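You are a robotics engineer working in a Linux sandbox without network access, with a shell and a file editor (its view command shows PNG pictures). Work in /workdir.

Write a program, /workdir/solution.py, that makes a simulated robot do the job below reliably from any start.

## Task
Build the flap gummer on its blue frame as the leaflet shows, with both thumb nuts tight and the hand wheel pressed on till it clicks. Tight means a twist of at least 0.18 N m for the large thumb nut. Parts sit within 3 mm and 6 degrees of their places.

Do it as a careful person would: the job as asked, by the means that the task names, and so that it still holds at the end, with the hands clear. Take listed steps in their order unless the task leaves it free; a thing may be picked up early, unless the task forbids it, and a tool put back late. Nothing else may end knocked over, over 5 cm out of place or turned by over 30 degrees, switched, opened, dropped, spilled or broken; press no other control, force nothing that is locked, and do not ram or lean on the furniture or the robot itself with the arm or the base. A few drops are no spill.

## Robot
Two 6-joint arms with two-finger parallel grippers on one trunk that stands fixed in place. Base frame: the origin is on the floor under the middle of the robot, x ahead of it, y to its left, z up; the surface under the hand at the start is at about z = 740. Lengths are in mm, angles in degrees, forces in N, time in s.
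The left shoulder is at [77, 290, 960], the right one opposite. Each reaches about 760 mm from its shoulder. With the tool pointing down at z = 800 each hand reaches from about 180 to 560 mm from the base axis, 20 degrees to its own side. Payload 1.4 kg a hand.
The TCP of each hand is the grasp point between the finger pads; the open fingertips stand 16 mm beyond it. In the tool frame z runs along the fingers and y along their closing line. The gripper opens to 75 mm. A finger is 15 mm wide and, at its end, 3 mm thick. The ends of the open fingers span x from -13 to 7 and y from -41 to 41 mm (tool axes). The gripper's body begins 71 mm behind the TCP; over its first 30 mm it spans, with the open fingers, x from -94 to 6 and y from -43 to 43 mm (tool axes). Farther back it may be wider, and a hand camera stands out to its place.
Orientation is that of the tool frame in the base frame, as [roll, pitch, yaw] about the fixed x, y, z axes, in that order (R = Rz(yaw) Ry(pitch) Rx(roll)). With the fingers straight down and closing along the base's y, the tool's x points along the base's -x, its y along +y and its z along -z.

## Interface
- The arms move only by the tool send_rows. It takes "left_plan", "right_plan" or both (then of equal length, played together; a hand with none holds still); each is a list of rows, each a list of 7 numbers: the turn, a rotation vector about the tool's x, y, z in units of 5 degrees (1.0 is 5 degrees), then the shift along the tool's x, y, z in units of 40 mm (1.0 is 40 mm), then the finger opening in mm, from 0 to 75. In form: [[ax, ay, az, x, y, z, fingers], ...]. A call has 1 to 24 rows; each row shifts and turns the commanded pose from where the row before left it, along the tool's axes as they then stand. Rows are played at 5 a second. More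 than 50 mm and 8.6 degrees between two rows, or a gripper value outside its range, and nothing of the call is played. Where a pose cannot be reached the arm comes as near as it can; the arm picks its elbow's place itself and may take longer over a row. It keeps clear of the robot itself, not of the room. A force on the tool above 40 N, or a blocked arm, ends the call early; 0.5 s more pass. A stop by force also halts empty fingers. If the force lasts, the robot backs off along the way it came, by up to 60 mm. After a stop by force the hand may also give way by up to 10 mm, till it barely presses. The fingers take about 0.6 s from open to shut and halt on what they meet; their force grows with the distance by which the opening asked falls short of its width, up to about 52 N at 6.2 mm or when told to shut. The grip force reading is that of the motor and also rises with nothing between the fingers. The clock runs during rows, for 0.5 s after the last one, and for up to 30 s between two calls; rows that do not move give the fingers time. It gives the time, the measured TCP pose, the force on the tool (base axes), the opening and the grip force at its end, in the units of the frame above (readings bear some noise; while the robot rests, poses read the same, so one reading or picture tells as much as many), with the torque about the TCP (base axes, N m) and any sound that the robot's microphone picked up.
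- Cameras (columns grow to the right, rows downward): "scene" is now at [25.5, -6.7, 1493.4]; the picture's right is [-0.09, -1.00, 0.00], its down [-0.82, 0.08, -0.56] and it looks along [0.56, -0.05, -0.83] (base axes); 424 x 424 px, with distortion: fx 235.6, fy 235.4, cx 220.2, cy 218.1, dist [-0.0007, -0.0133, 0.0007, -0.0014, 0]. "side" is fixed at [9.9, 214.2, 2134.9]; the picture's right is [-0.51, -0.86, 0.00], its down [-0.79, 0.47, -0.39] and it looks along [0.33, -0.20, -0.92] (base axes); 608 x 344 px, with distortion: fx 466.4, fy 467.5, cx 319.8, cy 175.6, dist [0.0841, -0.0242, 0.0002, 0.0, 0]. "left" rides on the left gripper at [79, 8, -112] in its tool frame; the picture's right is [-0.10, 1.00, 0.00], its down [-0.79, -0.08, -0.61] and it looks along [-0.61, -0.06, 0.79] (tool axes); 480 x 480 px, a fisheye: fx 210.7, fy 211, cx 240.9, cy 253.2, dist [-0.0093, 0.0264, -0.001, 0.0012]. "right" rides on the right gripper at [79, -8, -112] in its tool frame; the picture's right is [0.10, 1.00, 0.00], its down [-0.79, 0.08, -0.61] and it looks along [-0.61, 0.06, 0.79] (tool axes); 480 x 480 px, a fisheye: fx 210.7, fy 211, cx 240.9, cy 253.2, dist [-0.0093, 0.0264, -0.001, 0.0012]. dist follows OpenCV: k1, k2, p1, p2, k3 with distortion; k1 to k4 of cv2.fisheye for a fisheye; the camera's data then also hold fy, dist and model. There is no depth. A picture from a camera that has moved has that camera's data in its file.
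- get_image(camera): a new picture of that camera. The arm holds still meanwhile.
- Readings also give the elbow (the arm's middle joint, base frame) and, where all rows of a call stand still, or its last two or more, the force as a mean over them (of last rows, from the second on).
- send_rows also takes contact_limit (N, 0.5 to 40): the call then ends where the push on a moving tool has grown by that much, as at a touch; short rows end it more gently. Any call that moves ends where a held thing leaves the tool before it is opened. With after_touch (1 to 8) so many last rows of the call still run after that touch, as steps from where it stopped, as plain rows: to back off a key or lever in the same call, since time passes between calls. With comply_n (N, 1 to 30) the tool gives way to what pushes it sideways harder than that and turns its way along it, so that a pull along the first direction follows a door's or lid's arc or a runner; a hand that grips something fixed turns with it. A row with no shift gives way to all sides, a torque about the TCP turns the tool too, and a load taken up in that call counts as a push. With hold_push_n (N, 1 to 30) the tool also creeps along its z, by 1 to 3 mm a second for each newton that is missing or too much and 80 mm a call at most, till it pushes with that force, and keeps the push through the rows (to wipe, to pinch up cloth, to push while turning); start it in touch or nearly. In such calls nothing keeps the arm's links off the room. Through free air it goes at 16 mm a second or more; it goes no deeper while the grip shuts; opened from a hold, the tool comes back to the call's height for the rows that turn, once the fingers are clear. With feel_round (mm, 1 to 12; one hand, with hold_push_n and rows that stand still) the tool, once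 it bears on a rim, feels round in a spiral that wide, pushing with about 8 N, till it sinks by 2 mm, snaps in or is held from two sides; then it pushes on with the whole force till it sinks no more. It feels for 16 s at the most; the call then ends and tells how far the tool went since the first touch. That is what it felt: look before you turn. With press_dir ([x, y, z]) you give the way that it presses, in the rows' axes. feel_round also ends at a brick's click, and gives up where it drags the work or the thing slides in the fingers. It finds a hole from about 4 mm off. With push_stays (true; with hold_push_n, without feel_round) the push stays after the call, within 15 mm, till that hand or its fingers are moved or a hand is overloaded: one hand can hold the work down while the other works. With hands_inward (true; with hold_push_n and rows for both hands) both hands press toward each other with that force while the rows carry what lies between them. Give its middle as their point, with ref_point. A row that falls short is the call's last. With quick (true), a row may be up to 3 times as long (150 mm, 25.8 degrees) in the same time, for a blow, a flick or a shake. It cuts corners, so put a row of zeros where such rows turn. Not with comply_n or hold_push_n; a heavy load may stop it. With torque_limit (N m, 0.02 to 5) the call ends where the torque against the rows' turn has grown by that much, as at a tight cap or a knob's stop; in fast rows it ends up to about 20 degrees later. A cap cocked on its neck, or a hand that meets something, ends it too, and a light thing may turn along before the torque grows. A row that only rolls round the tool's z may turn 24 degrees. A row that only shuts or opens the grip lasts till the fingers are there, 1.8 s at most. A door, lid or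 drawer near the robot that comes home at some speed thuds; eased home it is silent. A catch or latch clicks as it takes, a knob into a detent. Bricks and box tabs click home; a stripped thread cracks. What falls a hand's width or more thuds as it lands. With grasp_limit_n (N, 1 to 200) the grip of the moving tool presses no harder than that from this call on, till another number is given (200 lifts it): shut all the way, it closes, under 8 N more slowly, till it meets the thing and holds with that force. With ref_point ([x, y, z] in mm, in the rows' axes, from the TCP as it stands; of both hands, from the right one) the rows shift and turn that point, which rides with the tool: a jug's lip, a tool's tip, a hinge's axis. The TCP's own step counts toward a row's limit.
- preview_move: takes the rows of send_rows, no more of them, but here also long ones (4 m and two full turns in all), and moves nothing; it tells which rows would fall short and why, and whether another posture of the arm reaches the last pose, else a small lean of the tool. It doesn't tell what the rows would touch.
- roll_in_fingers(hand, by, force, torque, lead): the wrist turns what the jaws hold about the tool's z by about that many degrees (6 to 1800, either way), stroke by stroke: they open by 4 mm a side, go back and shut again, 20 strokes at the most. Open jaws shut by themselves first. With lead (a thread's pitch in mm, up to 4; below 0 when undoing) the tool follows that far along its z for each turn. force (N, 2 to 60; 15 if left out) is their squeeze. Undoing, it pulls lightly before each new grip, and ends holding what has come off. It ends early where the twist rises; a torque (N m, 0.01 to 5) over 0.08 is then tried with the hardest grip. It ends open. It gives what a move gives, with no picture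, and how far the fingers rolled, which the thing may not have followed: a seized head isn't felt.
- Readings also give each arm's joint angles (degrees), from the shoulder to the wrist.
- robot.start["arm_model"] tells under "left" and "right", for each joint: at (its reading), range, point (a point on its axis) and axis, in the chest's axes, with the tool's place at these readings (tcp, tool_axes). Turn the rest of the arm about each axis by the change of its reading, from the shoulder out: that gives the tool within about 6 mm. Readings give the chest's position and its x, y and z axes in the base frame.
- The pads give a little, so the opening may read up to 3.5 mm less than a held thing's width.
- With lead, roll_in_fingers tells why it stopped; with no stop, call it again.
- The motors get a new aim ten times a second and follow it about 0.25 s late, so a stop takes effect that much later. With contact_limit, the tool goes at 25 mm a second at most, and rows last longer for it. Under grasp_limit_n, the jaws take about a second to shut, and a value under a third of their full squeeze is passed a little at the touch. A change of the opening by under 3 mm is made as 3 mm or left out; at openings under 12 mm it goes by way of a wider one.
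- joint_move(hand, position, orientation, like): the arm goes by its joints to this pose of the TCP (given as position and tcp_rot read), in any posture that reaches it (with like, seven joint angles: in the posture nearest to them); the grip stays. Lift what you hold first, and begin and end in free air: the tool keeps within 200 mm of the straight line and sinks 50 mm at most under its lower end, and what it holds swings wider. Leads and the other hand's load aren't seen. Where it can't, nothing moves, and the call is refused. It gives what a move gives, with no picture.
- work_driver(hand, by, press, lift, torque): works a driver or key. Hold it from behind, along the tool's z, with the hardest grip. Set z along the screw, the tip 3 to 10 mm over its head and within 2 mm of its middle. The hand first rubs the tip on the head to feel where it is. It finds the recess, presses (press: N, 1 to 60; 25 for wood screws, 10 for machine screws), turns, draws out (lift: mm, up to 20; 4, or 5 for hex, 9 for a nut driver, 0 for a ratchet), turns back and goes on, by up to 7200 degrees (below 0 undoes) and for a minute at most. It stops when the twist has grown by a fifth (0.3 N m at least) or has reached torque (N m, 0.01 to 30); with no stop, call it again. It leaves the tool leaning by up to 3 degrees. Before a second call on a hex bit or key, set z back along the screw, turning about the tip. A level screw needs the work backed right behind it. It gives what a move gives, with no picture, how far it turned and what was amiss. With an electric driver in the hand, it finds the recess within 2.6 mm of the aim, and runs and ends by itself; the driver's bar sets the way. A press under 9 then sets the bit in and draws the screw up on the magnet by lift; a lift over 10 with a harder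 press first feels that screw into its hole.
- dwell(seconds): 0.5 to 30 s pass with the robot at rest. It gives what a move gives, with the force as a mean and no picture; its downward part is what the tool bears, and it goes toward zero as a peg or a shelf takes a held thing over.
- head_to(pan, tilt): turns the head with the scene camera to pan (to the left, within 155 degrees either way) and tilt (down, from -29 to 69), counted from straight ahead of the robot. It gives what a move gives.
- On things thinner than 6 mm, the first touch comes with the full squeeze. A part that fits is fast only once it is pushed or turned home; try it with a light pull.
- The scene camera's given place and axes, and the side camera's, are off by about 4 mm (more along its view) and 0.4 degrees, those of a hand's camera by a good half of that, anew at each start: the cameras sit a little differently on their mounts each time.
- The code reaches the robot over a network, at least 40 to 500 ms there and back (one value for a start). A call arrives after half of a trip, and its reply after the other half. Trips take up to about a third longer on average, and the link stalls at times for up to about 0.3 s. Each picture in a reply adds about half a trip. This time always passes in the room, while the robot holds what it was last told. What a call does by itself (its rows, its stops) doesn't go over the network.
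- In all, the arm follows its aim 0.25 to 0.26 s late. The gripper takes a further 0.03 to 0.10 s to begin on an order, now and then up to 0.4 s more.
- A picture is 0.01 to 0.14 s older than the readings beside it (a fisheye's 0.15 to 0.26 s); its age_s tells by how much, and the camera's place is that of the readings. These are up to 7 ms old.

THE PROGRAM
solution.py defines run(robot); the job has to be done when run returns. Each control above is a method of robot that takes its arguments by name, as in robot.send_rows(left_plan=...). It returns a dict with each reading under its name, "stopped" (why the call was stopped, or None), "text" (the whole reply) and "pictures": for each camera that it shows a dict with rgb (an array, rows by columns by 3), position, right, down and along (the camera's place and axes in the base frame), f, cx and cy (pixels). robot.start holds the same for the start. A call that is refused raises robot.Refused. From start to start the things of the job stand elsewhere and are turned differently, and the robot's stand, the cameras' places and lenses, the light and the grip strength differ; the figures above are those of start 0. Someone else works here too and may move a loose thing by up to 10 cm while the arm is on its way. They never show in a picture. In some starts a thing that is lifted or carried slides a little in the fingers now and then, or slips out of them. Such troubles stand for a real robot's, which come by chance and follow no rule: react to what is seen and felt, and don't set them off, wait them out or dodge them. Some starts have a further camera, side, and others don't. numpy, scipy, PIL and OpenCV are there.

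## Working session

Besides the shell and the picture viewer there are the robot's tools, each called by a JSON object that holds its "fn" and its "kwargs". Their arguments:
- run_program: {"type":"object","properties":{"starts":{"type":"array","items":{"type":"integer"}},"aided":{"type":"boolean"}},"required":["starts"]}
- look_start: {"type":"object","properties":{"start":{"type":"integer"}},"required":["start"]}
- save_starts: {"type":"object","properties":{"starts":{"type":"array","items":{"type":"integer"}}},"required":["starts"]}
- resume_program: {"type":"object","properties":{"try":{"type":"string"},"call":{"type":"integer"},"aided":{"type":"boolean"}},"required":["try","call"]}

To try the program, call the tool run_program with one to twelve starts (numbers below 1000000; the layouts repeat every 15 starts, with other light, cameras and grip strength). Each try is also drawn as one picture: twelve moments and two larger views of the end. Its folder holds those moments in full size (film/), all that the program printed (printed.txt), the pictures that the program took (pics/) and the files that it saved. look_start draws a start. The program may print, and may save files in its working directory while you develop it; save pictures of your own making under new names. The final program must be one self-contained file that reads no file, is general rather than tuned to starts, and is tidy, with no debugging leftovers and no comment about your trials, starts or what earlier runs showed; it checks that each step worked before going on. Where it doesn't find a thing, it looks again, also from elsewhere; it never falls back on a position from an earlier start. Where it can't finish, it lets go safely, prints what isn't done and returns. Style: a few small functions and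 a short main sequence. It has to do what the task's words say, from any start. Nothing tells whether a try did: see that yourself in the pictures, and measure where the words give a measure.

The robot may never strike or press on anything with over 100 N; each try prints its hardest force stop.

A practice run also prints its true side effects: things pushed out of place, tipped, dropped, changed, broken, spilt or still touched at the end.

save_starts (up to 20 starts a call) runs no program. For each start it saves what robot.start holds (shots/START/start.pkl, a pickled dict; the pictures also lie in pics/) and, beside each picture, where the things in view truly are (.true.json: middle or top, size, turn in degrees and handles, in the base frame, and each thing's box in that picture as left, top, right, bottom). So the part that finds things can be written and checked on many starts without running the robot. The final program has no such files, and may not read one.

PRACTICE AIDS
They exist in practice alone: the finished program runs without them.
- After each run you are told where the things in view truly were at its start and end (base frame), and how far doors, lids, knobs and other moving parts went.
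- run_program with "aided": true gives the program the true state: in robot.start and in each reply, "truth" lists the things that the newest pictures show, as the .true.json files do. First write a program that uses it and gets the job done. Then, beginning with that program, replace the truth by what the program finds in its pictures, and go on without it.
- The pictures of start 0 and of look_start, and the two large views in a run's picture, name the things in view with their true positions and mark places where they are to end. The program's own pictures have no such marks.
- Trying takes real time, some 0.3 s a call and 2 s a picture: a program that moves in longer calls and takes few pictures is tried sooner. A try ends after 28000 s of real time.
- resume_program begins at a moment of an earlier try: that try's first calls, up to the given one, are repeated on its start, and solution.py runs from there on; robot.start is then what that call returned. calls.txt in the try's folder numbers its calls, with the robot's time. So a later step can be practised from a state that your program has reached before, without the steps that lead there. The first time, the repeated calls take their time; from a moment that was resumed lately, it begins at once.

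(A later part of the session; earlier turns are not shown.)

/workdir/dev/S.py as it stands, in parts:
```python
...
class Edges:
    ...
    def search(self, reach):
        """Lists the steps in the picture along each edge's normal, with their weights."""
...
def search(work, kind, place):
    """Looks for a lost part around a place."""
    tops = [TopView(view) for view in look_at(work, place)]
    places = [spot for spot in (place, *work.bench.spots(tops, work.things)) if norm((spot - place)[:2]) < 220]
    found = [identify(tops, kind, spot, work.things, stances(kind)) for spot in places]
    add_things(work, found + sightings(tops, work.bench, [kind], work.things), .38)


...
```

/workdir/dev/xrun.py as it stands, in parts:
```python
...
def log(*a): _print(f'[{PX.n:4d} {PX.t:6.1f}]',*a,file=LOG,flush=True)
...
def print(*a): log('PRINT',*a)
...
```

```bash
cd /workdir; cat dev/ov.sh dev/lg.sh dev/cl.sh dev/nl.sh; for s in 69 84 48 66 62 63 68 65 67; do echo "== $s: $(grep -c 'PRINT' runs/026_start$s/log.txt) prints, tight $(grep -c 'tighten True' runs/026_start$s/log.txt), push $(grep -c 'push_home True' runs/026_start$s/log.txt), $(grep -c 'ALL DONE' runs/026_start$s/log.txt)"; grep -E 'PRINT|GAVE|FORCED' runs/026_start$s/log.txt | cut -c1-130; done
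```

```text
#!/bin/bash
# overview of a run's log: ov.sh run [pattern]
N=9999 W=${W:-150} dev/lg.sh $1 | grep -E "${2:-CHECK|PRINT|GAVE|END|PULLED|choose_tow|survey|search|REFUSED|heard|seated False|DONE}" | head -${N:-60}
#!/bin/bash
# compact log view: lg.sh run from to
awk -v a=${2:-0} -v b=${3:-99999} '{n=substr($0,2,4)+0} n>=a&&n<=b' /workdir/runs/$1/log.txt | grep -v -E "identify|! [a-z_]+ stops so far: [^|]*$" | sed -E "s/\('in frame', array\(/@/; s/\)\)//; s/, +/ /g; s/ +/ /g; s/\[ /[/g; s/ \]/]/g; s/-0\. /0 /g; s/\. / /g; s/\.\]/]/g; s/^\[([0-9]+) [0-9.]+\]/\1/" | cut -c1-${W:-170} | head -${N:-70}
#!/bin/bash
# compact log without routine frame fits: cl.sh run from to
N=9999 W=${W:-140} dev/lg.sh $1 $2 $3 | grep -v -E "fit frame 0.[4-9]|lower off|settle|recover|push lead" | awk '{k=$1" "$2" "$3; if(k==p && $2=="fit"){if($4>b){b=$4;l=$0};next}; if(l)print l; l="";p=k; if($2=="fit"){b=$4;l=$0}else print}END{if(l)print l}' | sed -E 's/the commanded pose is.*//; s/\(the readings are.*//; s/ \(?(right|left) hand\)?//' | grep -v -E "^[0-9]+ [a-z_]+ TROUBLE" | head -${N:-100}
#!/bin/bash
# nut log: nl.sh run from to
N=9999 W=${W:-130} dev/lg.sh $1 $2 $3 | grep -E "plan|PRINT|twist|see_mounted|dip |enter|tighten|TROUBLE|GAVE|along|CHECK" | sed -E 's/twist ([-0-9.]+) arc ([0-9]+) short.*/T\1\/\2/; s/see_mounted \[[^ ]+ [^ ]+ [^ ]+ [^ ]+ [^ ]+ ([^ ]+)\]/h\1/; s/dip ([-0-9.]+) went ([-0-9.]+).*/d\1>\2/; s/along sight /as/; s/^[0-9]+ (T[-0-9]|h[-0-9]|as|tighten)/\1/; s/tighten False/F/; s/tighten True/TIGHT/' | awk '/plan|PRINT|CHECK|GAVE/{printf "\n%s\n",$0;next}{printf "%s ",$0}' | grep -v "^$" | sed -E 's/ +/ /g'
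== 69: 6 prints, tight 2, push 1, 1
[ 314  606.2] PRINT Trying again, since the wiper is not where it was.
[ 325  627.0] PRINT Trying again, since the left arm was stopped: stopped in row 18 (left hand): the arm was blocked (arm near the
[ 397  756.9] PRINT Trying again, since the left arm was stopped: stopped in row 7 (left hand): the held thing left the tool; the 
[1094 2209.4] PRINT Trying again, since the fingers do not get down beside the fence.
[1113 2243.4] PRINT Trying again, since the fingers do not get down beside the fence.
[1132 2277.4] PRINT Trying again, since the fingers do not get down beside the fence.
== 84: 1 prints, tight 2, push 1, 1
[ 270  511.6] PRINT Trying again, since the left arm was stopped: stopped in row 10 (left hand): the held thing left the tool; the
== 48: 0 prints, tight 2, push 1, 1
== 66: 2 prints, tight 2, push 1, 1
[ 162  330.5] PRINT Trying again, since the block is not where it was.
[ 291  586.1] PRINT Trying again, since the left arm was stopped: stopped in row 7 (left hand): the held thing left the tool; the 
== 62: 2 prints, tight 2, push 1, 1
[ 120  261.6] PRINT Trying again, since the wheel is not where it was.
[ 917 2024.6] PRINT Trying again, since the wheel is not where it was.
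== 63: 1 prints, tight 2, push 1, 1
[1002 2076.4] PRINT Trying again, since the fingers did not get the table.
== 68: 2 prints, tight 2, push 1, 1
[ 447  883.9] PRINT Trying again, since the cap is not where it was.
[ 484  953.4] PRINT Trying again, since the fingers do not get down beside the cap.
== 65: 7 prints, tight 2, push 1, 1
[ 131  299.9] PRINT Trying again, since the block is not where it was.
[ 476 1025.3] PRINT Trying again, since the fingers did not get the block.
[ 702 1477.4] FORCED FLIP
[ 896 1971.5] PRINT Trying again, since the nut is upside down.
[1157 2602.7] PRINT Trying again, since the wheel's hub does not meet the shaft.
[1248 2791.4] PRINT Trying again, since the wheel is not in the fingers as it was.
[1262 2821.9] PRINT Trying again, since the wheel is not where it was.
[1508 3314.8] PRINT Trying again, since the fence does not go in.
== 67: 4 prints, tight 2, push 1, 1
[ 260  557.2] PRINT Trying again, since the left arm was stopped: stopped in row 24 (left hand): the arm was blocked; the commande
[ 304  658.4] PRINT Trying again, since the block is not where it was.
[ 425  925.0] PRINT Trying again, since the block is not where it was.
[ 870 1771.4] FORCED FLIP
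[1033 2164.9] PRINT Trying again, since the nut is upside down.
```

```bash
cd /workdir && grep -E 'PRINT|GAVE|FORCED|CHECKPOINT|plan |PULLED|TROUBLE' runs/026_start60/log.txt | cut -c1-170 | head -90
```

```text
[  87  212.9] CHECKPOINT frame
[  87  212.9] plan block 17.3 l w20.6 t10 c0 [442.   9.]>[396. 544.] q[ 35.  43.   4. -58.  -1.  -2.] || l w20.6 t10 c0 [396. 544.]>[460.  98.] q[-27.  43. -15. -38.   4.
[ 105  262.3] plan wiper 18.6 l w8.2 t10 c0 [391. 342.]>[524. 428.] q[ 15.  57. -23. -46.   3.  17.] || l w8.2 t20 c0 [524. 428.]>[499. 188.] q[-13.  45. -11. -39. -19. -
[ 124  305.2] plan trough inf  
[ 145  354.9] PULLED [577.  44. -84.] want [492. 128. -83.] got [491. 121. -84.] pin off [ 0.8 -7.1]
[ 145  354.9] plan trough 28.1 l w50 t40 c0 [487. 272.]>[668. 132.] q[-18.  69. -37. -72.  11.  17.] || l w50 t30 c5 [668. 132.]>[461. 181.] q[ -2.  40.   6. -48. -30. -8
[ 149  367.9] pick TROUBLE the trough is not where it was
[ 149  367.9] PRINT Trying again, since the trough is not where it was.
[ 178  435.4] PULLED [491. 121. -84.] want [445. 182. -92.] got [ 438.  155. -105.] pin off [-28.2 -32.7]
[ 194  476.3] PULLED [ 438.  155. -105.] want [455. 175. -95.] got [465. 170. -92.] pin off [16.6 -3.7]
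[ 212  523.1] PULLED [465. 170. -92.] want [450. 205. -95.] got [448. 191. -96.] pin off [ -0.1 -13.6]
[ 212  523.1] CHECKPOINT 0
[ 212  523.1] plan block 18.1 r w20.6 t20 c0 [ 545. -155.]>[404. -20.] q[ 42.  43.   6. -64. -15. -37.] || l w20.6 t10 c0 [404. -20.]>[473. 279.] q[ -4.  38.   0. -49.  -
[ 212  523.1] plan block 37.2 r w20.6 t56 c0 [704.   0.]>[468. -40.] q[  43.   41.   30. -120.  -36.  -25.] || l w20.6 t20 c0 [468. -40.]>[473. 279.] q[ -3.  30.  15. -66
[ 212  523.1] plan block 12.7 l w20.6 t30 c0 [ 485. -112.]>[473. 279.] q[ -3.  24.  28. -82.  -2.  -0.] 
[ 212  523.1] plan block 8.9 l w20.6 t10 c0 [398. 547.]>[473. 279.] q[ -4.  38.   0. -49.  -1.  -0.] 
[ 236  578.2] CHECKPOINT 1
[ 236  578.2] plan block 18.0 r w20.6 t40 c0 [ 545. -155.]>[452. 102.] q[ 53.  58. -31. -50. -36. -51.] 
[ 236  578.2] plan block 37.2 r w20.6 t56 c0 [704.   0.]>[468. -40.] q[  43.   41.   30. -120.  -36.  -25.] || l w20.6 t20 c0 [468. -40.]>[452. 102.] q[-28.  35.   6. -61
[ 236  578.2] plan block 12.6 l w20.6 t30 c0 [ 485. -112.]>[452. 102.] q[-30.  29.  19. -77.  11.  23.] 
[ 260  629.8] CHECKPOINT 2
[ 351  848.5] plan trough 10.3 l w50 t10 c0 [474. 375.]>[464. 190.] q[-17.  42.   1. -46. -10. -77.] 
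[ 385  923.4] CHECKPOINT 3
[ 385  923.4] plan brass roller inf  
[ 461 1080.3] plan brass roller 16.4 l w34 t20 c0 [629. 371.]>[470. 190.] q[-18.  44.  -5. -36.  20. 104.] 
[ 493 1179.4] CHECKPOINT 4
[ 493 1179.4] plan wiper 9.7 l w8.2 t20 c0 [520. 475.]>[502. 186.] q[-13.  46. -15. -34. -20. -82.] 
[ 496 1187.8] pick TROUBLE the wiper is not where it was
[ 496 1187.8] PRINT Trying again, since the wiper is not where it was.
[ 705 1695.6] plan wiper inf  
[ 705 1695.6] draw_nearer TROUBLE the wiper is out of reach
[ 705 1695.6] PRINT Trying again, since the wiper is out of reach.
[1041 2528.4] GAVE UP 4 the wiper is not to be found
[1041 2528.4] CHECKPOINT 5
[1041 2528.4] plan block 21.3 r w20.6 t20 c0 [ 544. -155.]>[ 420. -152.] q[ 26.  38.  13. -53. -22. -83.] || l w20.6 t30 c0 [ 420. -152.]>[477. 280.] q[ -2.  21.  24. -76
[1041 2528.4] plan block 41.9 r w20.6 t56 c0 [707.   0.]>[456. -36.] q[  44.   41.   31. -119.  -37.  -26.] || l w20.6 t20 c0 [456. -36.]>[477. 280.] q[ -3.  28.  11. -59
[1064 2584.6] plan block 12.4 l w20.6 t30 c0 [ 421. -152.]>[477. 280.] q[ -2.  21.  24. -76.  -3.  -2.] 
[1064 2584.6] plan block 42.6 r w20.6 t56 c0 [707.   0.]>[400. -20.] q[ 24.  56.  -9. -38.  54. 104.] || l w20.6 t10 c0 [400. -20.]>[477. 280.] q[ -3.  36.  -4. -43.  -1.
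[1103 2666.8] CHECKPOINT 6
[1103 2666.8] plan block 41.4 r w20.6 t56 c0 [707.   0.]>[452. 102.] q[ 58.  51. -15. -68. -51. -48.] 
[1130 2730.8] CHECKPOINT 7
[1130 2730.8] plan red roller 18.4 l w27.8 t10 c0 [699. 333.]>[469. 190.] q[-29.  25.  27. -78.  20. -69.] 
[1162 2805.4] CHECKPOINT 8
[1162 2805.4] plan cap 34.2 r w22 t40 c0 [ 659. -176.]>[500. -60.] q[ 24.  46.  11. -91.  21.  32.] || l w57.8 t20 c0 [500. -60.]>[479. 281.] q[ -6.  36.  -7. -30.  20.  
[1162 2805.4] plan cap 32.2 r w22 t20 c0 [ 515. -343.]>[500. -60.] q[ 28.  55. -15. -58.   9.  33.] || l w57.8 t20 c0 [500. -60.]>[479. 281.] q[ -6.  36.  -7. -30.  20.  
[1185 2862.3] plan cap 33.7 r w22 t40 c0 [ 659. -176.]>[ 420. -152.] q[ 11.  38.  23. -70.  37.  78.] || l w22 t30 c0 [ 420. -152.]>[508. 384.] q[ 17.  49.  -2. -55. -29.
[1185 2862.3] plan cap 21.8 l w57.8 t30 c0 [502. -58.]>[508. 384.] q[ 15.  42.  12. -78. -21. -38.] || l w57.8 t0 c0 [508. 384.]>[479. 281.] q[ -8.  36.  -7. -30.  -0. -8
[1210 2926.3] plan cap 34.2 r w22 t40 c0 [ 659. -176.]>[500. -60.] q[ 24.  46.  11. -91.  21.  32.] || l w57.8 t20 c0 [500. -60.]>[479. 281.] q[ -6.  36.  -7. -30.  20.  
[1210 2926.3] plan cap 12.1 l w57.8 t0 c0 [509. 385.]>[479. 281.] q[ -8.  36.  -7. -30.  -0. -87.] 
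[1252 3009.3] CHECKPOINT 9
[1252 3009.3] plan cap 34.2 r w22 t40 c0 [ 659. -176.]>[500. -60.] q[ 24.  46.  11. -91.  21.  32.] || l w57.8 t20 c0 [500. -60.]>[451. 102.] q[-24.  38. -11. -33. -20. -
[1274 3065.5] plan cap 22.7 l w57.8 t30 c0 [505. -57.]>[508. 384.] q[ 15.  42.  12. -78. -21. -38.] || l w57.8 t0 c0 [508. 384.]>[451. 102.] q[-22.  39. -11. -28.  -0. 10
[1299 3127.8] plan cap 13.0 l w57.8 t0 c0 [512. 386.]>[451. 102.] q[-22.  39. -11. -28.  -0. 106.] 
[1334 3200.5] CHECKPOINT 10
[1334 3200.5] plan buffer 22.4 r w18 t0 c0 [ 467. -193.]>[400. -20.] q[ 35.  52.  -8. -45.  -2. -77.] || l w18 t0 c0 [400. -20.]>[496. 276.] q[  -9.   37.  -10.  -27.    
[1334 3200.5] plan buffer 26.5 r w18 t45 c0 [ 698. -421.]>[400. -20.] q[ 28.  46.  11. -69.  42.  75.] || l w18 t0 c0 [400. -20.]>[496. 276.] q[  -9.   37.  -10.  -27.   
[1357 3254.8] plan buffer 14.1 l w18 t0 c0 [400. -21.]>[496. 276.] q[  -9.   37.  -10.  -27.    0. -101.] 
[1357 3254.8] plan buffer 26.6 r w18 t45 c0 [ 698. -421.]>[460. -36.] q[ 23.  48.   7. -76.  39.  61.] || l w18 t10 c0 [460. -36.]>[496. 276.] q[-13.  36.  -6. -32.  10. 
[1386 3323.8] CHECKPOINT 11
[1386 3323.8] plan buffer 27.1 r w18 t45 c0 [ 698. -421.]>[460. -36.] q[ 23.  48.   7. -76.  39.  61.] || l w18 t10 c0 [460. -36.]>[472. 101.] q[-17.  41. -15. -28. -10. 
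[1409 3383.3] plan buffer 14.6 l w18 t10 c0 [461. -33.]>[472. 101.] q[-17.  41. -15. -28. -10. 102.] 
[1478 3527.5] CHECKPOINT flipnut
[1478 3527.5] FORCED FLIP
[1478 3527.5] CHECKPOINT 12
[1478 3527.5] plan nut 20.0 r w25 t0 c0 [ 527. -252.]>[460. -36.] q[ 29.  59. -22. -38.  -2. -86.] || l w25 t0 c0 [460. -36.]>[497. 274.] q[  2.  39. -16. -24.   0.  98.]
[1478 3527.5] plan nut 31.7 r w25 t143 c0 [ 391. -329.]>[ 460. -138.] q[  8.  47.  12. -69.  50.  80.] || l w25 t40 c0 [ 460. -138.]>[497. 274.] q[-22.  51. -20. -19.  39
[1500 3580.8] plan nut 11.3 l w25 t0 c0 [462. -34.]>[497. 274.] q[  2.  39. -16. -24.   0.  98.] 
[1500 3580.8] plan nut 31.7 r w25 t143 c0 [ 391. -329.]>[ 460. -138.] q[  8.  47.  12. -69.  50.  80.] || l w25 t40 c0 [ 460. -138.]>[497. 274.] q[-22.  51. -20. -19.  39
```

View /workdir/runs/026_start60/film.png

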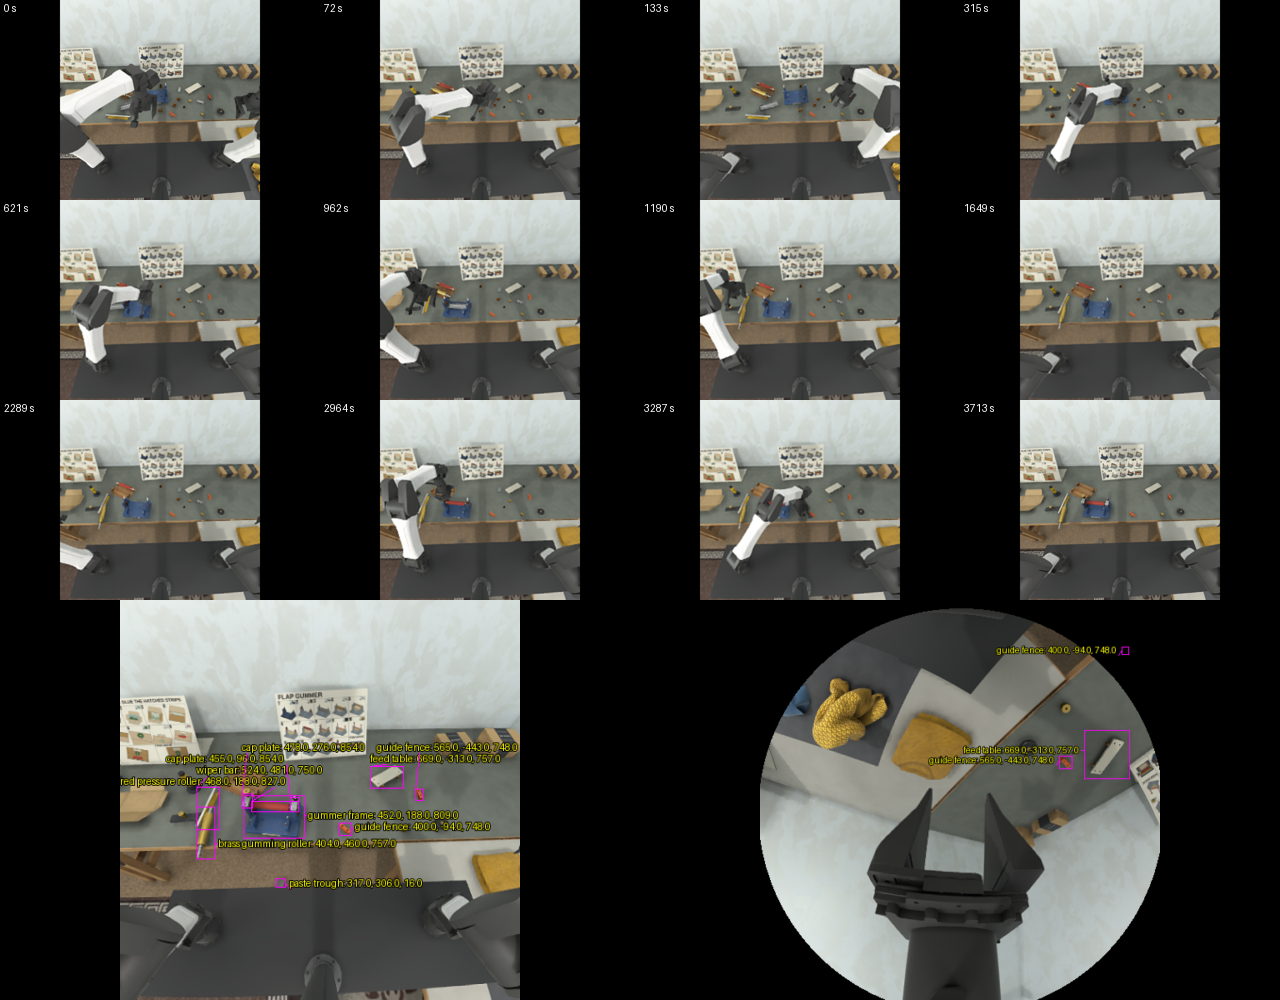

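```bash
cd /workdir; N=120 W=150 dev/cl.sh 026_start60 85 500 | grep -v -E "fit (block|frame)|plan block" | head -120
```

```text
87 survey 21 missing [] offsets [0.7 0.1 -0.7 1.8 -0.2 -3.3] [-0.7 -0.1 -0.7 1.1 2.1 -2] cpu42
87 CHECKPOINT frame
87 choose_tow [577 44 -84] > [446 188 -91] n 2 cost 26 way ['wiper' 'block' 'trough'] cpu7
95 grip 0/200 -> 20.1 52.1 z 34.7 F [-3.5 2.2 1.2]
96 pick True 
103 grip 0/200 -> 20.1 51.7 z 33.6 F [0.3 0.5 1.1]
104 grip 42/200 -> 42.2 0.1 z 33.7 F [0.0 -0.6 -0.4]
105 set_down 
105 plan wiper 18.6 l w8.2 t10 c0 [391 342]>[524 428] q[15 57 -23 -46 3 17] || l w8.2 t20 c0 [524 428]>[499 188] q[-13 45 -11 -39 -19 -75] 
109 fit wiper 0.87 moved [-0.8 0 -0.2 1.1 -0.2 -1] z -1.0 
111 fit wiper 0.87 moved [-0.2 -0.3 0.1 0 0.6 -0] z -1.0 
113 grip 0/200 -> 7.2 51.8 z 28.2 F [0.2 0.6 0.5]
114 pick True 
118 fit wiper 0.74 moved [-0.3 0 -0.1 -0.3 -0.3 -0.3] @[0.3 -1.1 113.9 -387 -12.1 32] TRUE [-376.4 -2.8] foot 30 tilt 2
122 grip 0/200 -> 7.2 52.3 z 29.5 F [-1.8 -0.1 0.3]
123 grip 29/200 -> 29.3 0.1 z 29.5 F [-1.6 -0.5 -1.4]
124 set_down 
124 plan trough inf 
124 PULL left pin [-66 -51.1 77] by [-86 83.7] z [25.9 25.9 -43.7] y [40.3 -40.3 0] q [-40.6 54.5 -13.1 -47 40 -93.4]
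133 grip 0/200 -> 5.3 52.1 z 88.5 F [-0.7 -0.8 0.3]
133 take_pin 
141 drag 
142 grip 0/200 -> 5.7 52.1 z 87.4 F [1.7 -3.5 0.7]
143 grip 26/200 -> 25.5 0.1 z 87.0 F [-0.3 -0.1 0.5]
145 PULLED [577 44 -84] want [492 128 -83] got [491 121 -84] pin off [0.8 -7.1]
145 choose_tow [491 121 -84] > [445 182 -92] n 1 cost 21 way ['trough'] 
145 plan trough 28.1 l w50 t40 c0 [487 272]>[668 132] q[-18 69 -37 -72 11 17] || l w50 t30 c5 [668 132]>[461 181] q[-2 40 6 -48 -30 -87] 
149 fit trough 0.24 moved [0.2 0 -5.1 -3.6 5.5 -1.3] z -1.3 
149 PRINT Trying again since the trough is not where it was.
150 grip 75/200 -> 74.5 0.0 z 95.1 F [-0.8 0.6 0.4]
151 grip 75/200 -> 74.5 0.2 z 95.1 F [-0.1 0.1 0.3]
158 search 20 missing ['trough'] offsets [0.7 0.1 -0.7 1.8 -0.2 -3.3] [-0.7 -0.1 -0.7 1.1 2.1 -2] 
158 PULL left pin [90 35.4 123] by [-57.6 55.5] z [11.3 -42.2 -36.6] y [55.1 14.8 0] q [-20.5 42.1 -7.7 -69.8 -38.8 -39.5]
168 grip 0/200 -> 5.3 51.8 z 130.5 F [-0.4 0.5 -0.5]
168 take_pin 
174 drag 
175 grip 0/200 -> 6.1 51.7 z 129.0 F [-2.2 -1.6 1.7]
176 grip 26/200 -> 25.8 0.1 z 129.4 F [1.6 -0.7 -0.2]
178 PULLED [491 121 -84] want [445 182 -92] got [438 155 -105] pin off [-28.2 -32.7]
178 choose_tow [438 155 -105] > [455 175 -95] n 1 cost 19 way [] 
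178 PULL left pin [90 35.4 123] by [32.6 23.1] z [25.9 25.9 -43.7] y [40.3 -40.3 0] q [-50.9 48.4 -13 -32.4 40 -80]
186 grip 0/200 -> 5.3 51.9 z 135.9 F [0.2 0.2 -0.5]
186 take_pin 
190 drag 
191 grip 0/200 -> 5.3 51.6 z 135.2 F [-0.5 1.6 -0.4]
192 grip 25/200 -> 25.5 0.0 z 135.0 F [-2.9 3.5 0.0]
194 PULLED [438 155 -105] want [455 175 -95] got [465 170 -92] pin off [16.6 -3.7]
194 choose_tow [465 170 -92] > [450 205 -95] n 1 cost 19 way [] 
194 PULL left pin [-66 -51.1 77] by [-12.1 38.1] z [0 -36.6 -43.7] y [-57 0 0] q [12.3 39.9 15.4 -45.8 -38.6 76.5]
204 grip 0/200 -> 5.7 51.3 z 87.9 F [-1.3 0.2 0.0]
204 take_pin 
208 drag 
209 grip 0/200 -> 5.7 51.8 z 88.0 F [1.1 -1.8 0.7]
210 grip 26/200 -> 25.5 0.1 z 88.1 F [0.2 -0.8 -0.6]
212 PULLED [465 170 -92] want [450 205 -95] got [448 191 -96] pin off [-0.1 -13.6]
212 choose_tow [448 191 -96] > [448 191 -96] n 0 cost 15 way [] 
212 CHECKPOINT 0
219 grip 0/200 -> 20.1 51.7 z 35.7 F [1.7 1.5 0.4]
220 pick True 
229 dip 20.5 went 19.6 F [-0.2 -0.3 -1.2]
229 enter 
232 sink True 
233 grip 0/200 -> 20.1 52.2 z 80.5 F [2.5 -0.4 0.0]
234 grip 42/200 -> 42.2 0.0 z 80.6 F [0.1 0.4 -0.4]
236 see_mounted [-0.7 0.1 -0.3 0.3 -0.5 -0.9] 
236 mount 
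236 CHECKPOINT 1
243 grip 0/200 -> 20.1 51.6 z 34.5 F [1.9 -1.8 0.7]
244 pick True 
253 dip 19.4 went 17.0 F [-2.5 1.6 -2.0]
253 enter 
256 sink True 
257 grip 0/200 -> 20.1 52.1 z 76.5 F [-0.5 -0.8 2.1]
258 grip 42/200 -> 42.2 0.0 z 76.5 F [1.2 -1.3 -1.4]
260 see_mounted [0.2 -0.3 0 0 -0.6 -0.2] 
260 mount 
260 CHECKPOINT 2
351 survey 21 missing [] offsets [0.4 0.4 -0.6 1.5 0.1 -2.7] [-0.2 -0.7 0.3 0.6 2.1 -2.1] cpu52
351 plan trough 10.3 l w50 t10 c0 [474 375]>[464 190] q[-17 42 1 -46 -10 -77] 
354 fit trough 0.58 moved [1 0.1 -0.8 0.4 -1.2 -1.2] z -1.2 
356 fit trough 0.57 moved [0.8 -0.2 0.3 -0.3 -0.6 -0.2] z -1.4 
361 grip 0/200 -> 49.8 51.9 z 20.2 F [-1.7 0.1 -0.2]
362 pick True 
365 fit trough 0.48 moved [-0.3 1.2 -0.7 1.5 -0.4 -1.3] @[-0.8 1 -0.8 5.3 12.3 136.7] TRUE [6.7 11.8] foot 138 tilt 1
367 fit trough 0.50 moved [-0.3 0.2 0 0.1 -0.2 4.5] @[-0.3 0.3 0.1 -0.1 16.1 117.9] TRUE [-1.8 15.7] foot 117 tilt 2
371 dip 20.9 went 22.6 F [-1.7 -0.7 -2.5]
371 enter 
373 fit trough 0.53 moved [-0.3 -0.8 0.2 0.5 0.1 0.8] @[-0.4 -0.8 0.2 -0.1 17.4 84.6] TRUE [-1.9 16.7] foot 83 tilt 1
375 dip 18.8 went 21.1 F [-0.4 0.0 -1.2]
375 enter 
378 fit trough 0.61 moved [0.2 -0.2 0 -0.9 0.1 0.2] @[0.1 -0.2 0.3 -2.6 17.6 35.5] TRUE [-4.1 17.5] foot 36 tilt 1
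380 dip 20.2 went 12.2 F [-0.1 0.3 1.9]
380 enter 
381 sink True 
382 grip 0/200 -> 49.8 51.4 z 45.1 F [0.6 0.4 -1.5]
383 grip 58/200 -> 57.8 0.1 z 45.1 F [-0.5 -0.8 -2.0]
385 fit trough 0.59 moved [0.3 0 0 -0.8 -0.6 1.6] @[0.3 0 0 -0.8 14.8 24.6] TRUE [-0.7 14.9] foot 24 tilt 0
385 see_mounted [0.3 0 0 -0.5 0.9 1.6] 
```

```bash
cd /workdir && N=80 W=175 dev/lg.sh 026_start60 385 500 | grep -v -E "lower off" | head -80; C=0 G=4 S=400 ./py dev/show.py 026_start60 464 466 470 472 2>&1 | tail -3
```

```text
385 fit frame 0.55 moved [0 0 0.1 -1.3 -1.3 -1.2] z -0.5 
385 fit trough 0.59 moved [0.3 0 0 -0.8 -0.6 1.6] @[0.3 0 0 -0.8 14.8 24.6] TRUE [-0.7 14.9] foot 24 tilt 0
385 fit trough 0.59 moved [1.9 0.4 -0.1 -1.2 -0.1 -3.4] @[1.9 0.4 -0.1 -1.2 15.3 25.6] TRUE [-0.7 14.9] foot 24 tilt 0
385 fit trough 0.59 moved [2.1 0.7 -0.2 -1.6 0 -8.4] @[2.1 0.7 -0.2 -1.6 15.4 26.6] TRUE [-0.7 14.9] foot 24 tilt 0
385 fit trough 0.38 moved [5.9 -5 -0.5 1.5 0.7 -7] @[5.9 -5 -0.5 1.5 16.1 36] TRUE [-0.7 14.9] foot 24 tilt 0
385 fit trough 0.26 moved [4.5 -2 -1.6 -2.1 -0.1 -6.1] @[4.5 -2 -1.6 -2.1 15.3 46.9] TRUE [-0.7 14.9] foot 24 tilt 0
385 see_mounted [0.3 0 0 -0.5 0.9 1.6] 
385 mount 
385 CHECKPOINT 3
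385 plan brass roller inf 
461 survey 21 missing [] offsets [0.6 0.1 -0.5 1.3 -0.1 -2.9] [-1 -0.1 -0.7 1.1 1.9 -2] cpu25
461 plan brass roller 16.4 l w34 t20 c0 [629 371]>[470 190] q[-18 44 -5 -36 20 104] 
468 fit brass roller 0.48 moved [0 0.5 0.2 -3.1 -0.1 0.6] z 25.6 
468 fit brass roller 0.44 moved [-0.7 0 -179.7 -3 -0.1 0.7] z 25.7 
470 fit brass roller 0.45 moved [0 -0.2 -0.2 0.1 -0.1 0.2] z 25.8 
471 settle 0 calls left [0 0 -0.1 0.2 0.1 -0.6]
472 grip 0/200 -> 33.4 52.0 z 32.1 F [-3.3 -1.0 0.9]
473 pick True 
476 fit brass roller 0.47 moved [0 1.6 0.2 0.1 0 1.1] @[0.7 1.7 0.1 -0.1 17.6 151] TRUE [10.5 22.3] foot 126 tilt 90
476 fit brass roller 0.28 moved [0 0.2 -0.1 2 0.3 0.3] @[0.7 0.2 -0.2 -3.1 17.9 150.1] TRUE [10.5 22.3] foot 126 tilt 90
476 fit brass roller 0.24 moved [0 1.2 0.1 -1.2 0.1 0.8] @[0.7 1.3 0 3.7 17.7 150.7] TRUE [10.5 22.3] foot 126 tilt 90
476 fit brass roller 0.47 moved [0 1 0 0 0.2 5.2] @[0.7 1.1 -0.1 -0.1 17.8 150.1] TRUE [10.5 22.3] foot 126 tilt 90
476 fit brass roller 0.47 moved [0 -3.5 0.3 -0.3 -0.2 2.1] @[0.7 2.5 0.3 0 17.4 152] TRUE [10.5 22.3] foot 126 tilt 90
476 fit brass roller 0.44 moved [0 5.3 -0.3 0.1 0.4 -0.5] @[0.7 -0.6 -0.3 -0.1 18.1 149.4] TRUE [10.5 22.3] foot 126 tilt 90
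476 fit brass roller 0.24 moved [0 -0.6 -0.1 -2.1 -0.2 3.3] @[0.7 11.5 -0.1 -1.2 17.4 153.6] TRUE [10.5 22.3] foot 126 tilt 90
476 fit brass roller 0.13 moved [0 2.2 0.2 -3 0.5 0.1] @[0.7 -9.7 0 -3.4 18.2 149.3] TRUE [10.5 22.3] foot 126 tilt 90
476 fit brass roller 0.18 moved [0 0.7 0.1 0.2 -0.6 0.9] @[0.7 19.7 0.1 0.8 17 150.7] TRUE [10.5 22.3] foot 126 tilt 90
476 fit brass roller 0.06 moved [0 0.7 0.3 -1.3 -0.1 0.7] @[0.6 -18.2 0.1 -2 17.5 149.9] TRUE [10.5 22.3] foot 126 tilt 90
476 fit frame 0.50 moved [0.2 0.3 0.6 -2 -3.9 2.8] z 2.8 
479 fit brass roller 0.50 moved [0 -0.6 -0.3 -0.1 0.3 -1.2] @[0 -0.6 -0.4 -0.7 17 120.8] TRUE [8.1 17] foot 99 tilt 89
479 fit brass roller 0.34 moved [0 -1.5 -0.4 2.2 0.3 -1.1] @[0 -1.5 -0.4 -3.3 17.1 120.9] TRUE [8.1 17] foot 99 tilt 89
479 fit brass roller 0.32 moved [0 -0.5 -0.2 -1.9 0.2 -0.3] @[0 -0.5 -0.3 2.5 16.9 121.6] TRUE [8.1 17] foot 99 tilt 89
479 fit brass roller 0.48 moved [0 -0.4 -0.3 -0.6 0.4 3.4] @[0 -0.4 -0.3 -1.1 17.1 120.4] TRUE [8.1 17] foot 99 tilt 89
479 fit brass roller 0.47 moved [0 -4.6 0.3 -0.4 -0.6 1.8] @[0.1 1.4 0.2 -0.5 16.2 123.9] TRUE [8.1 17] foot 99 tilt 89
479 fit brass roller 0.51 moved [0 4.6 -0.3 0.3 0.2 -0.4] @[0 -1.4 -0.4 -0.5 16.9 121.6] TRUE [8.1 17] foot 99 tilt 89
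479 fit brass roller 0.23 moved [0 -0.6 0.4 -2.7 0.1 4] @[0.1 11.4 0.3 -1.9 16.8 126.5] TRUE [8.1 17] foot 99 tilt 89
479 fit brass roller 0.26 moved [0 4.8 -0.4 -2.7 -0.1 5.4] @[0 -7.2 -0.5 -4.8 16.6 126.6] TRUE [8.1 17] foot 99 tilt 89
479 fit brass roller 0.16 moved [0 -0.8 0.3 0.1 -1.1 -0.4] @[0.2 18.2 0.3 0.2 15.7 121.5] TRUE [8.1 17] foot 99 tilt 89
479 fit brass roller 0.08 moved [0 2.2 -0.4 -1.1 0.5 4.2] @[0 -16.8 -0.5 -3.7 17.3 125.3] TRUE [8.1 17] foot 99 tilt 89
479 fit frame 0.47 moved [-0.1 -0.3 0 0.6 -0.1 -0] z 2.8 
480 settle 1 calls left [0.3 -0.8 -0.1 0.4 0.1 0]
481 dip 19.6 went 18.2 F [0.0 0.2 -4.8]
481 enter 
483 fit brass roller 0.56 moved [0 -0.1 0 0.2 0.1 0.1] @[0.2 0.1 0 -0.7 15.8 93.3] TRUE [6.1 16.7] foot 73 tilt 89
483 fit frame 0.47 moved [-0.1 0.2 -0.3 0.8 -0.9 0.4] z 3.1 
486 settle 3 calls left [0.4 -0.6 -0.2 0.1 -0.1 0]
487 dip 20.8 went 16.0 F [-0.4 0.1 -3.4]
487 enter 
489 sink True 
490 grip 0/200 -> 33.4 51.9 z 61.9 F [1.7 0.6 0.0]
491 grip 41/200 -> 36.9 0.2 z 61.7 F [0.8 0.3 -0.5]
493 fit frame 0.32 moved [-0.1 -0.1 0.1 0.3 -0.8 0.5] z 3.6 
493 fit frame 0.31 moved [-0.1 -0.1 0.1 0.3 -0.8 0.5] z 3.6 
493 fit frame 0.31 moved [-0.1 -0.1 0.1 0.3 -0.8 0.5] z 3.6 
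493 fit frame 0.10 moved [-1.3 0.3 -4.8 -21.1 5.9 -3.1] z 0.1 
493 fit frame 0.16 moved [-0.2 -0.2 4.7 -3.6 4 -2.4] z 0.8 
493 fit frame 0.14 moved [-0.1 0.2 -10.7 -6.2 18.1 -2.7] z 0.5 
493 fit frame 0.11 moved [0.5 -0.9 11.2 -11.9 1.3 -1.7] z 1.4 
493 fit frame 0.10 moved [0 -1.7 -15.7 4.1 -21.9 -3.2] z -0.1 
493 fit frame 0.10 moved [0.3 -0.3 17.1 -15.6 2.8 -3.7] z -0.5 
493 fit brass roller 0.11 moved [0 1.9 -1.2 -0.1 3.8 -0.4] @[0 1.9 -1.2 -0.1 19.2 54.1] 
493 fit brass roller 0.10 moved [0 0.3 -1.3 -1.4 3.2 -0.2] @[0 0.3 -1.3 -1.4 18.6 60.3] TRUE [7 9.8] foot 85 tilt 90
493 fit brass roller 0.12 moved [-0.1 0.1 -2 -1.6 3.7 0.8] @[-0.1 0.1 -2 -1.6 19.1 67.3] TRUE [7 9.8] foot 85 tilt 90
493 fit brass roller 0.18 moved [0 0.2 -2.5 -1.2 3.6 1.7] @[0 0.2 -2.5 -1.2 19 76.2] TRUE [7 9.8] foot 85 tilt 90
493 fit brass roller 0.20 moved [0 3.1 -2.5 -0.9 3.1 -0.2] @[0 3.1 -2.5 -0.9 18.5 84.3] TRUE [7 9.8] foot 85 tilt 90
493 see_mounted None 
493 mount 
493 CHECKPOINT 4
493 plan wiper 9.7 l w8.2 t20 c0 [520 475]>[502 186] q[-13 46 -15 -34 -20 -82] 
494 ! send_rows heard: thud thud
496 fit wiper 0.13 moved [0.1 0.1 0.1 -26.1 14.1 -0.5] z -0.5 
496 fit wiper 0.16 moved [0.5 -0.7 179.3 -6.4 -2.9 -0.6] z -0.6 
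496 pick TROUBLE the wiper is not where it was
496 PRINT Trying again since the wiper is not where it was.
497 grip 75/200 -> 74.9 0.0 z 102.5 F [2.3 1.7 -0.4]
498 grip 75/200 -> 74.9 0.0 z 102.4 F [2.7 0.9 0.5]
```

```bash
cd /workdir && for d in runs/02[456]_start*; do echo -n "$(basename $d) "; awk '/CHECKPOINT 3/{f=1} /CHECKPOINT 4/{f=0} f' $d/log.txt | grep -E "plan brass|sink|grip [1-9][0-9]/|see_mounted" | tail -4 | sed -E 's/^\[[^]]*\] +//; s/plan brass roller//; s/\[[^]]*\]>\[[^]]*\]//; s/ +/ /g; s/F \[.*//; s/see_mounted \[.*\]/seen/' | tr '\n' ' '; echo; done; echo; python3 - <<'E'
import re,glob
for d in sorted(glob.glob('/workdir/runs/02[56]_start*')):
    tag=''
    for l in open(d+'/log.txt'):
        if 'CHECKPOINT' in l: tag=l.split()[-1]
        m=re.search(r'^\[ *(\d+).*grip (\d+)/\d+ -> ([\d.]+) ([-\d.]+)',l)
        if m and int(m[2])>0 and int(m[2])-float(m[3])>2: print(d[-11:],tag,m[1],m[2],m[3],m[4])
E
sed -n 96,160p src/b_shapes.py
```

```text
024_start29  13.7 l w34 t10 c0 q[-50. 54. -23. -49. 6. -36.]  sink True  grip 41/200 -> 41.1 0.0 z 65.3  seen  
024_start35  14.9 l w34 t10 c0 q[-54. 61. -32. -46. 26. -17.]  sink True  grip 41/200 -> 41.5 0.1 z 67.8  seen  
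024_start45  15.7 l w34 t10 c0 q[-17. 31. 19. -63. 12. 105.]  sink True  grip 41/200 -> 41.4 0.0 z 61.2  seen  
024_start46  12.1 l w34 t10 c0 q[-36. 26. 25. -70. 0. -57.]  sink True  grip 41/200 -> 41.0 0.1 z 59.8  seen  
024_start47  14.0 r w34 t10 c0 q[ 24. 15. 42. -77. -12. -95.]  sink True  grip 41/200 -> 41.4 0.0 z 61.2  seen  
024_start52  16.8 l w34 t10 c0 q[-53. 36. 29. -99. 25. -55.]  sink True  grip 41/200 -> 41.3 0.1 z 66.7  seen  
024_start53  12.0 l w34 t10 c0 q[-46. 40. 3. -61. 4. -36.]  sink True  grip 41/200 -> 41.2 0.2 z 64.7  seen  
024_start55  11.9 l w34 t10 c0 q[-32. 27. 24. -70. -5. -67.]  sink True  grip 41/200 -> 41.2 0.1 z 61.3  seen  
024_start57  13.8 l w34 t10 c0 q[-53. 50. -10. -62. 21. -36.]  sink True  grip 42/200 -> 41.6 0.0 z 64.7  seen  
024_start69  13.4 l w34 t0 c0 q[ 11. 43. -1. -28. 4. -104.]  sink False  grip 43/200 -> 43.5 0.0 z 76.9  seen  
025_start19  13.2 l w34 t10 c0 q[-58. 59. -26. -57. 19. -32.]  sink True  grip 41/200 -> 41.1 0.0 z 68.0  seen  
025_start29  13.4 l w34 t10 c0 q[-50. 50. -15. -53. 7. -35.]  sink True  grip 41/200 -> 41.1 0.1 z 63.9  seen  
025_start48  11.7 l w34 t10 c0 q[-45. 35. 11. -66. 5. -44.]  sink False  grip 41/200 -> 41.2 0.2 z 77.1  seen  
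025_start53  11.5 l w34 t10 c0 q[-46. 40. 3. -61. 4. -37.]  sink True  grip 41/200 -> 41.2 0.0 z 62.1  seen  
025_start58  12.0 l w34 t10 c0 q[-45. 40. 5. -58. 5. -41.]  sink True  grip 41/200 -> 41.0 0.1 z 63.9  seen  
025_start61  12.1 l w34 t10 c0 q[-44. 42. -1. -60. 1. -53.]  sink True  grip 41/200 -> 41.2 0.2 z 61.2  seen  
025_start66  16.7 l w34 t10 c0 q[-48. 56. -27. -49. 6. -35.]  sink True  grip 41/200 -> 41.0 0.1 z 69.6  seen  
025_start69  12.1 l w34 t10 c0 q[ 21. 20. 37. -75. 1. 57.]  sink True  grip 41/200 -> 41.2 0.1 z 61.1  seen  
025_start70  11.9 l w34 t10 c0 q[-38. 27. 25. -71. -1. -55.]  sink True  grip 41/200 -> 41.0 0.0 z 62.0  seen  
025_start71  12.0 l w34 t10 c0 q[-46. 50. -15. -53. 2. -44.]  sink True  grip 41/200 -> 41.1 0.0 z 63.7  seen  
026_start48  11.7 l w34 t10 c0 q[-40. 35. 13. -67. -0. -61.]  sink True  grip 41/200 -> 41.1 0.1 z 61.7  seen  
026_start60  16.4 l w34 t20 c0 q[-18. 44. -5. -36. 20. 104.]  sink True  grip 41/200 -> 36.9 0.2 z 61.7  see_mounted None  
026_start62  14.4 r w34 t10 c0 q[ 25. 15. 43. -76. -12. -97.]  sink True  grip 41/200 -> 41.4 0.1 z 61.0  seen  
026_start63  11.7 l w34 t10 c0 q[-40. 35. 12. -67. -0. -60.]  sink False  grip 41/200 -> 41.2 0.1 z 73.7  seen  
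026_start65 seen  sink True  grip 41/200 -> 41.1 0.0 z 61.5  seen  
026_start66  13.0 l w34 t10 c0 q[-48. 57. -28. -48. 6. -35.]  sink True  grip 41/200 -> 41.0 0.0 z 64.5  seen  
026_start67  14.1 l w34 t10 c0 q[-42. 36. 11. -59. 3. -50.]  sink True  grip 41/200 -> 41.5 0.0 z 63.4  seen  
026_start68  11.5 l w34 t10 c0 q[-46. 42. 0. -60. 5. -36.]  sink True  grip 41/200 -> 41.0 0.1 z 63.6  seen  
026_start69  12.0 l w34 t10 c0 q[ 20. 22. 33. -74. 5. 66.]  sink True  grip 41/200 -> 41.2 0.1 z 59.9  seen  
026_start84  12.3 l w34 t10 c0 q[ 21. 20. 37. -75. 2. 58.]  sink True  grip 41/200 -> 41.3 0.0 z 61.8  seen  

026_start60 3 491 41 36.9 0.2

def frame_end(s):
    """Posts, lugs, pins and stud at one end of the frame: x runs along the rollers, y from the label to the back."""
    x, base, top = (s * 83.4, s * 96.7), 21.8, 108
    outlines = ([(-14.5, base), (5.3, base), (5.3, 105), (2.3, top), (-14.5, top)],
                [(25.5, base), (45.3, base), (45.3, top), (28.5, top), (25.5, 105)],
                [(45.3, base), (48.8, base), (48.8, 58), (45.3, 61)],
                [(57.8, base), (67.3, base), (67.3, 60), (60.8, 60), (57.8, 57)])
    blocks = ((x, (5.3, 25.5), 45), (x, (48.8, 57.8), 48.5), ((s * 59.2, s * 72.5), (-61, -15.9), 64),
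              ((s * 42.4, s * 58), (-13.6, -10.8), 26), ((s * 42.4, s * 58), (41.5, 45.2), 26),
              ((s * 77.1, s * 80.6), (.3, 30), 26))
    pins = ((90, 35.4, (top, 136.5), 2.9), (90, -4.6, (top, 120), 2.5),
            (66, -51.1, (64, 83.6), 2.5), (66, -23.1, (64, 83.6), 2.5))
    return ([prism(x, outline, "blue") for outline in outlines]
            + [box(u, v, (base, height), "blue") for u, v, height in blocks]
            + [peg(s * u, v, z, radius, "steel") for u, v, z, radius in pins])


def finger(s, gap, more=0.0, colour="finger"):
    """One finger in the tool's axes, grown by more."""
    rings = [[(x, s * (gap / 2 + y), z) for x, y in ((back - more, -more), (5.5 + more, -more),
                                                     (5.5 + more, thick + more), (back - more, thick + more))]
             for z, back, thick in ((16 + more, -5, 3), (-10, -26, 9), (-35, -45, 20), (-52, -83, 28), (-64, -90, 28))]
    return [Solid(a, b, colour) for a, b in zip(rings, rings[1:])]


@functools.lru_cache
def finger_points(gap):
    return Shape(*finger(-1, gap), *finger(1, gap), step=7).points


@functools.lru_cache
def gripper(gap):
    return Shape(*finger(-1, gap), *finger(1, gap), *PALM, step=50)


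BOTH = (-1, 1)
PALM = [box((-90, 3), 44, (-90, -68), "finger"), peg(-44, 0, (-250, -90), 30, "finger")]
CAMERA = Solid(*[[(x, y, z) for x, z in ((90, -102), (106, -124), (84, -141), (67, -120))] for y in (-22, 22)], "finger")
HOUSING = Shape(*PALM, CAMERA, box((-45, -12), 22, (-90, -68), "finger"), box((3, 70), 15, (-140, -120), "finger"), step=16).points
SHAPES = {
    "frame": Shape(box(105, (-69.5, 71.2), (0, 21.8), "blue", 2.4), *frame_end(-1), *frame_end(1), step=2.5),
    "block": Shape(box(10.3, 5.4, (0, 4), "bronze"),
                   *[prism(10.3, [(s * 5.4, 0), (s * 9.6, 0), (s * 9.6, 30.6), (s * 7, 30.6), (s * 5.4, 29)], "bronze")
                     for s in BOTH],
                   *[box((t * 7.6, t * 10.3), (s * 9.6, s * 13.3), (0, 30.6), "bronze") for s in BOTH for t in BOTH]),
    "trough": Shape(box(74.5, 23.5, (0, 1.5), "steel"), *[box(75.8, (s * 23.5, s * 25), (0, 22.8), "steel") for s in BOTH],
                    *[box((s * 74.3, s * 75.8), 23.5, (0, 22.8), "steel") for s in BOTH]),
    "brass roller": Shape(axle(69, 17, "brass"), axle(78.2, 7.6), axle(102.8, 4.9), axle((102, 106), 7.3),
                          axle((106, 119), 3.7)),
    "red roller": Shape(axle(69, 13.9, "red"), axle(78.2, 7.6), axle(102.8, 4.9)),
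    "wiper": Shape(box(100, 4.05, (0, 22), "steel"), box(81.5, (-20.25, -4.05), (5, 6.6), "yellow")),
    "cap": Shape(box(11, 28.9, (0, 8.4), "steel"), hole(0, -20, 8.4, 3.35), hole(0, 20, 8.4, 3.35)),
    "buffer": Shape(peg(0, 0, (0, 9.3), 9, "black"), peg(0, 0, (9, 9.4), 3.3, "steel")),
    "nut": Shape(peg(0, 0, (0, 12.1), 12.5, "brass"), hole(0, 0, 12.1, 2.95), hole(0, 0, .2, 2.95)),
    "wheel": Shape(peg(0, 0, (15, 23), 27, "black"), peg(0, 0, (0, 15), 9, "black"), peg(0, 0, (22, 23.2), 6, "brass")),
    "table": Shape(box(79.9, 28, (0, 5.8), "cream"), *[hole(s * 66, t * 14, 5.8, 3.4) for s in BOTH for t in BOTH]),
    "fence": Shape(box(7, 25.8, (0, 15.6), "orange"), hole(0, -14, 15.6, 3.4), hole(0, 14, 15.6, 3.4)),
    "mount": Shape(box((-60, 183), 435, (0, 160), "black"), step=20),
    "rest": Shape(*[box((s * 42, s * 54), 37, (0, 14), "wood") for s in BOTH]),
    "rack": Shape(box(100, 74.5, (0, 3.6), "wood"),
                  *[box((s * 83.5, s * 93.5), (y + t * 5, y + t * 15), (3.6, 29), "wood")
                    for s in BOTH for t in BOTH for y in (-40, 40)]),
}
```

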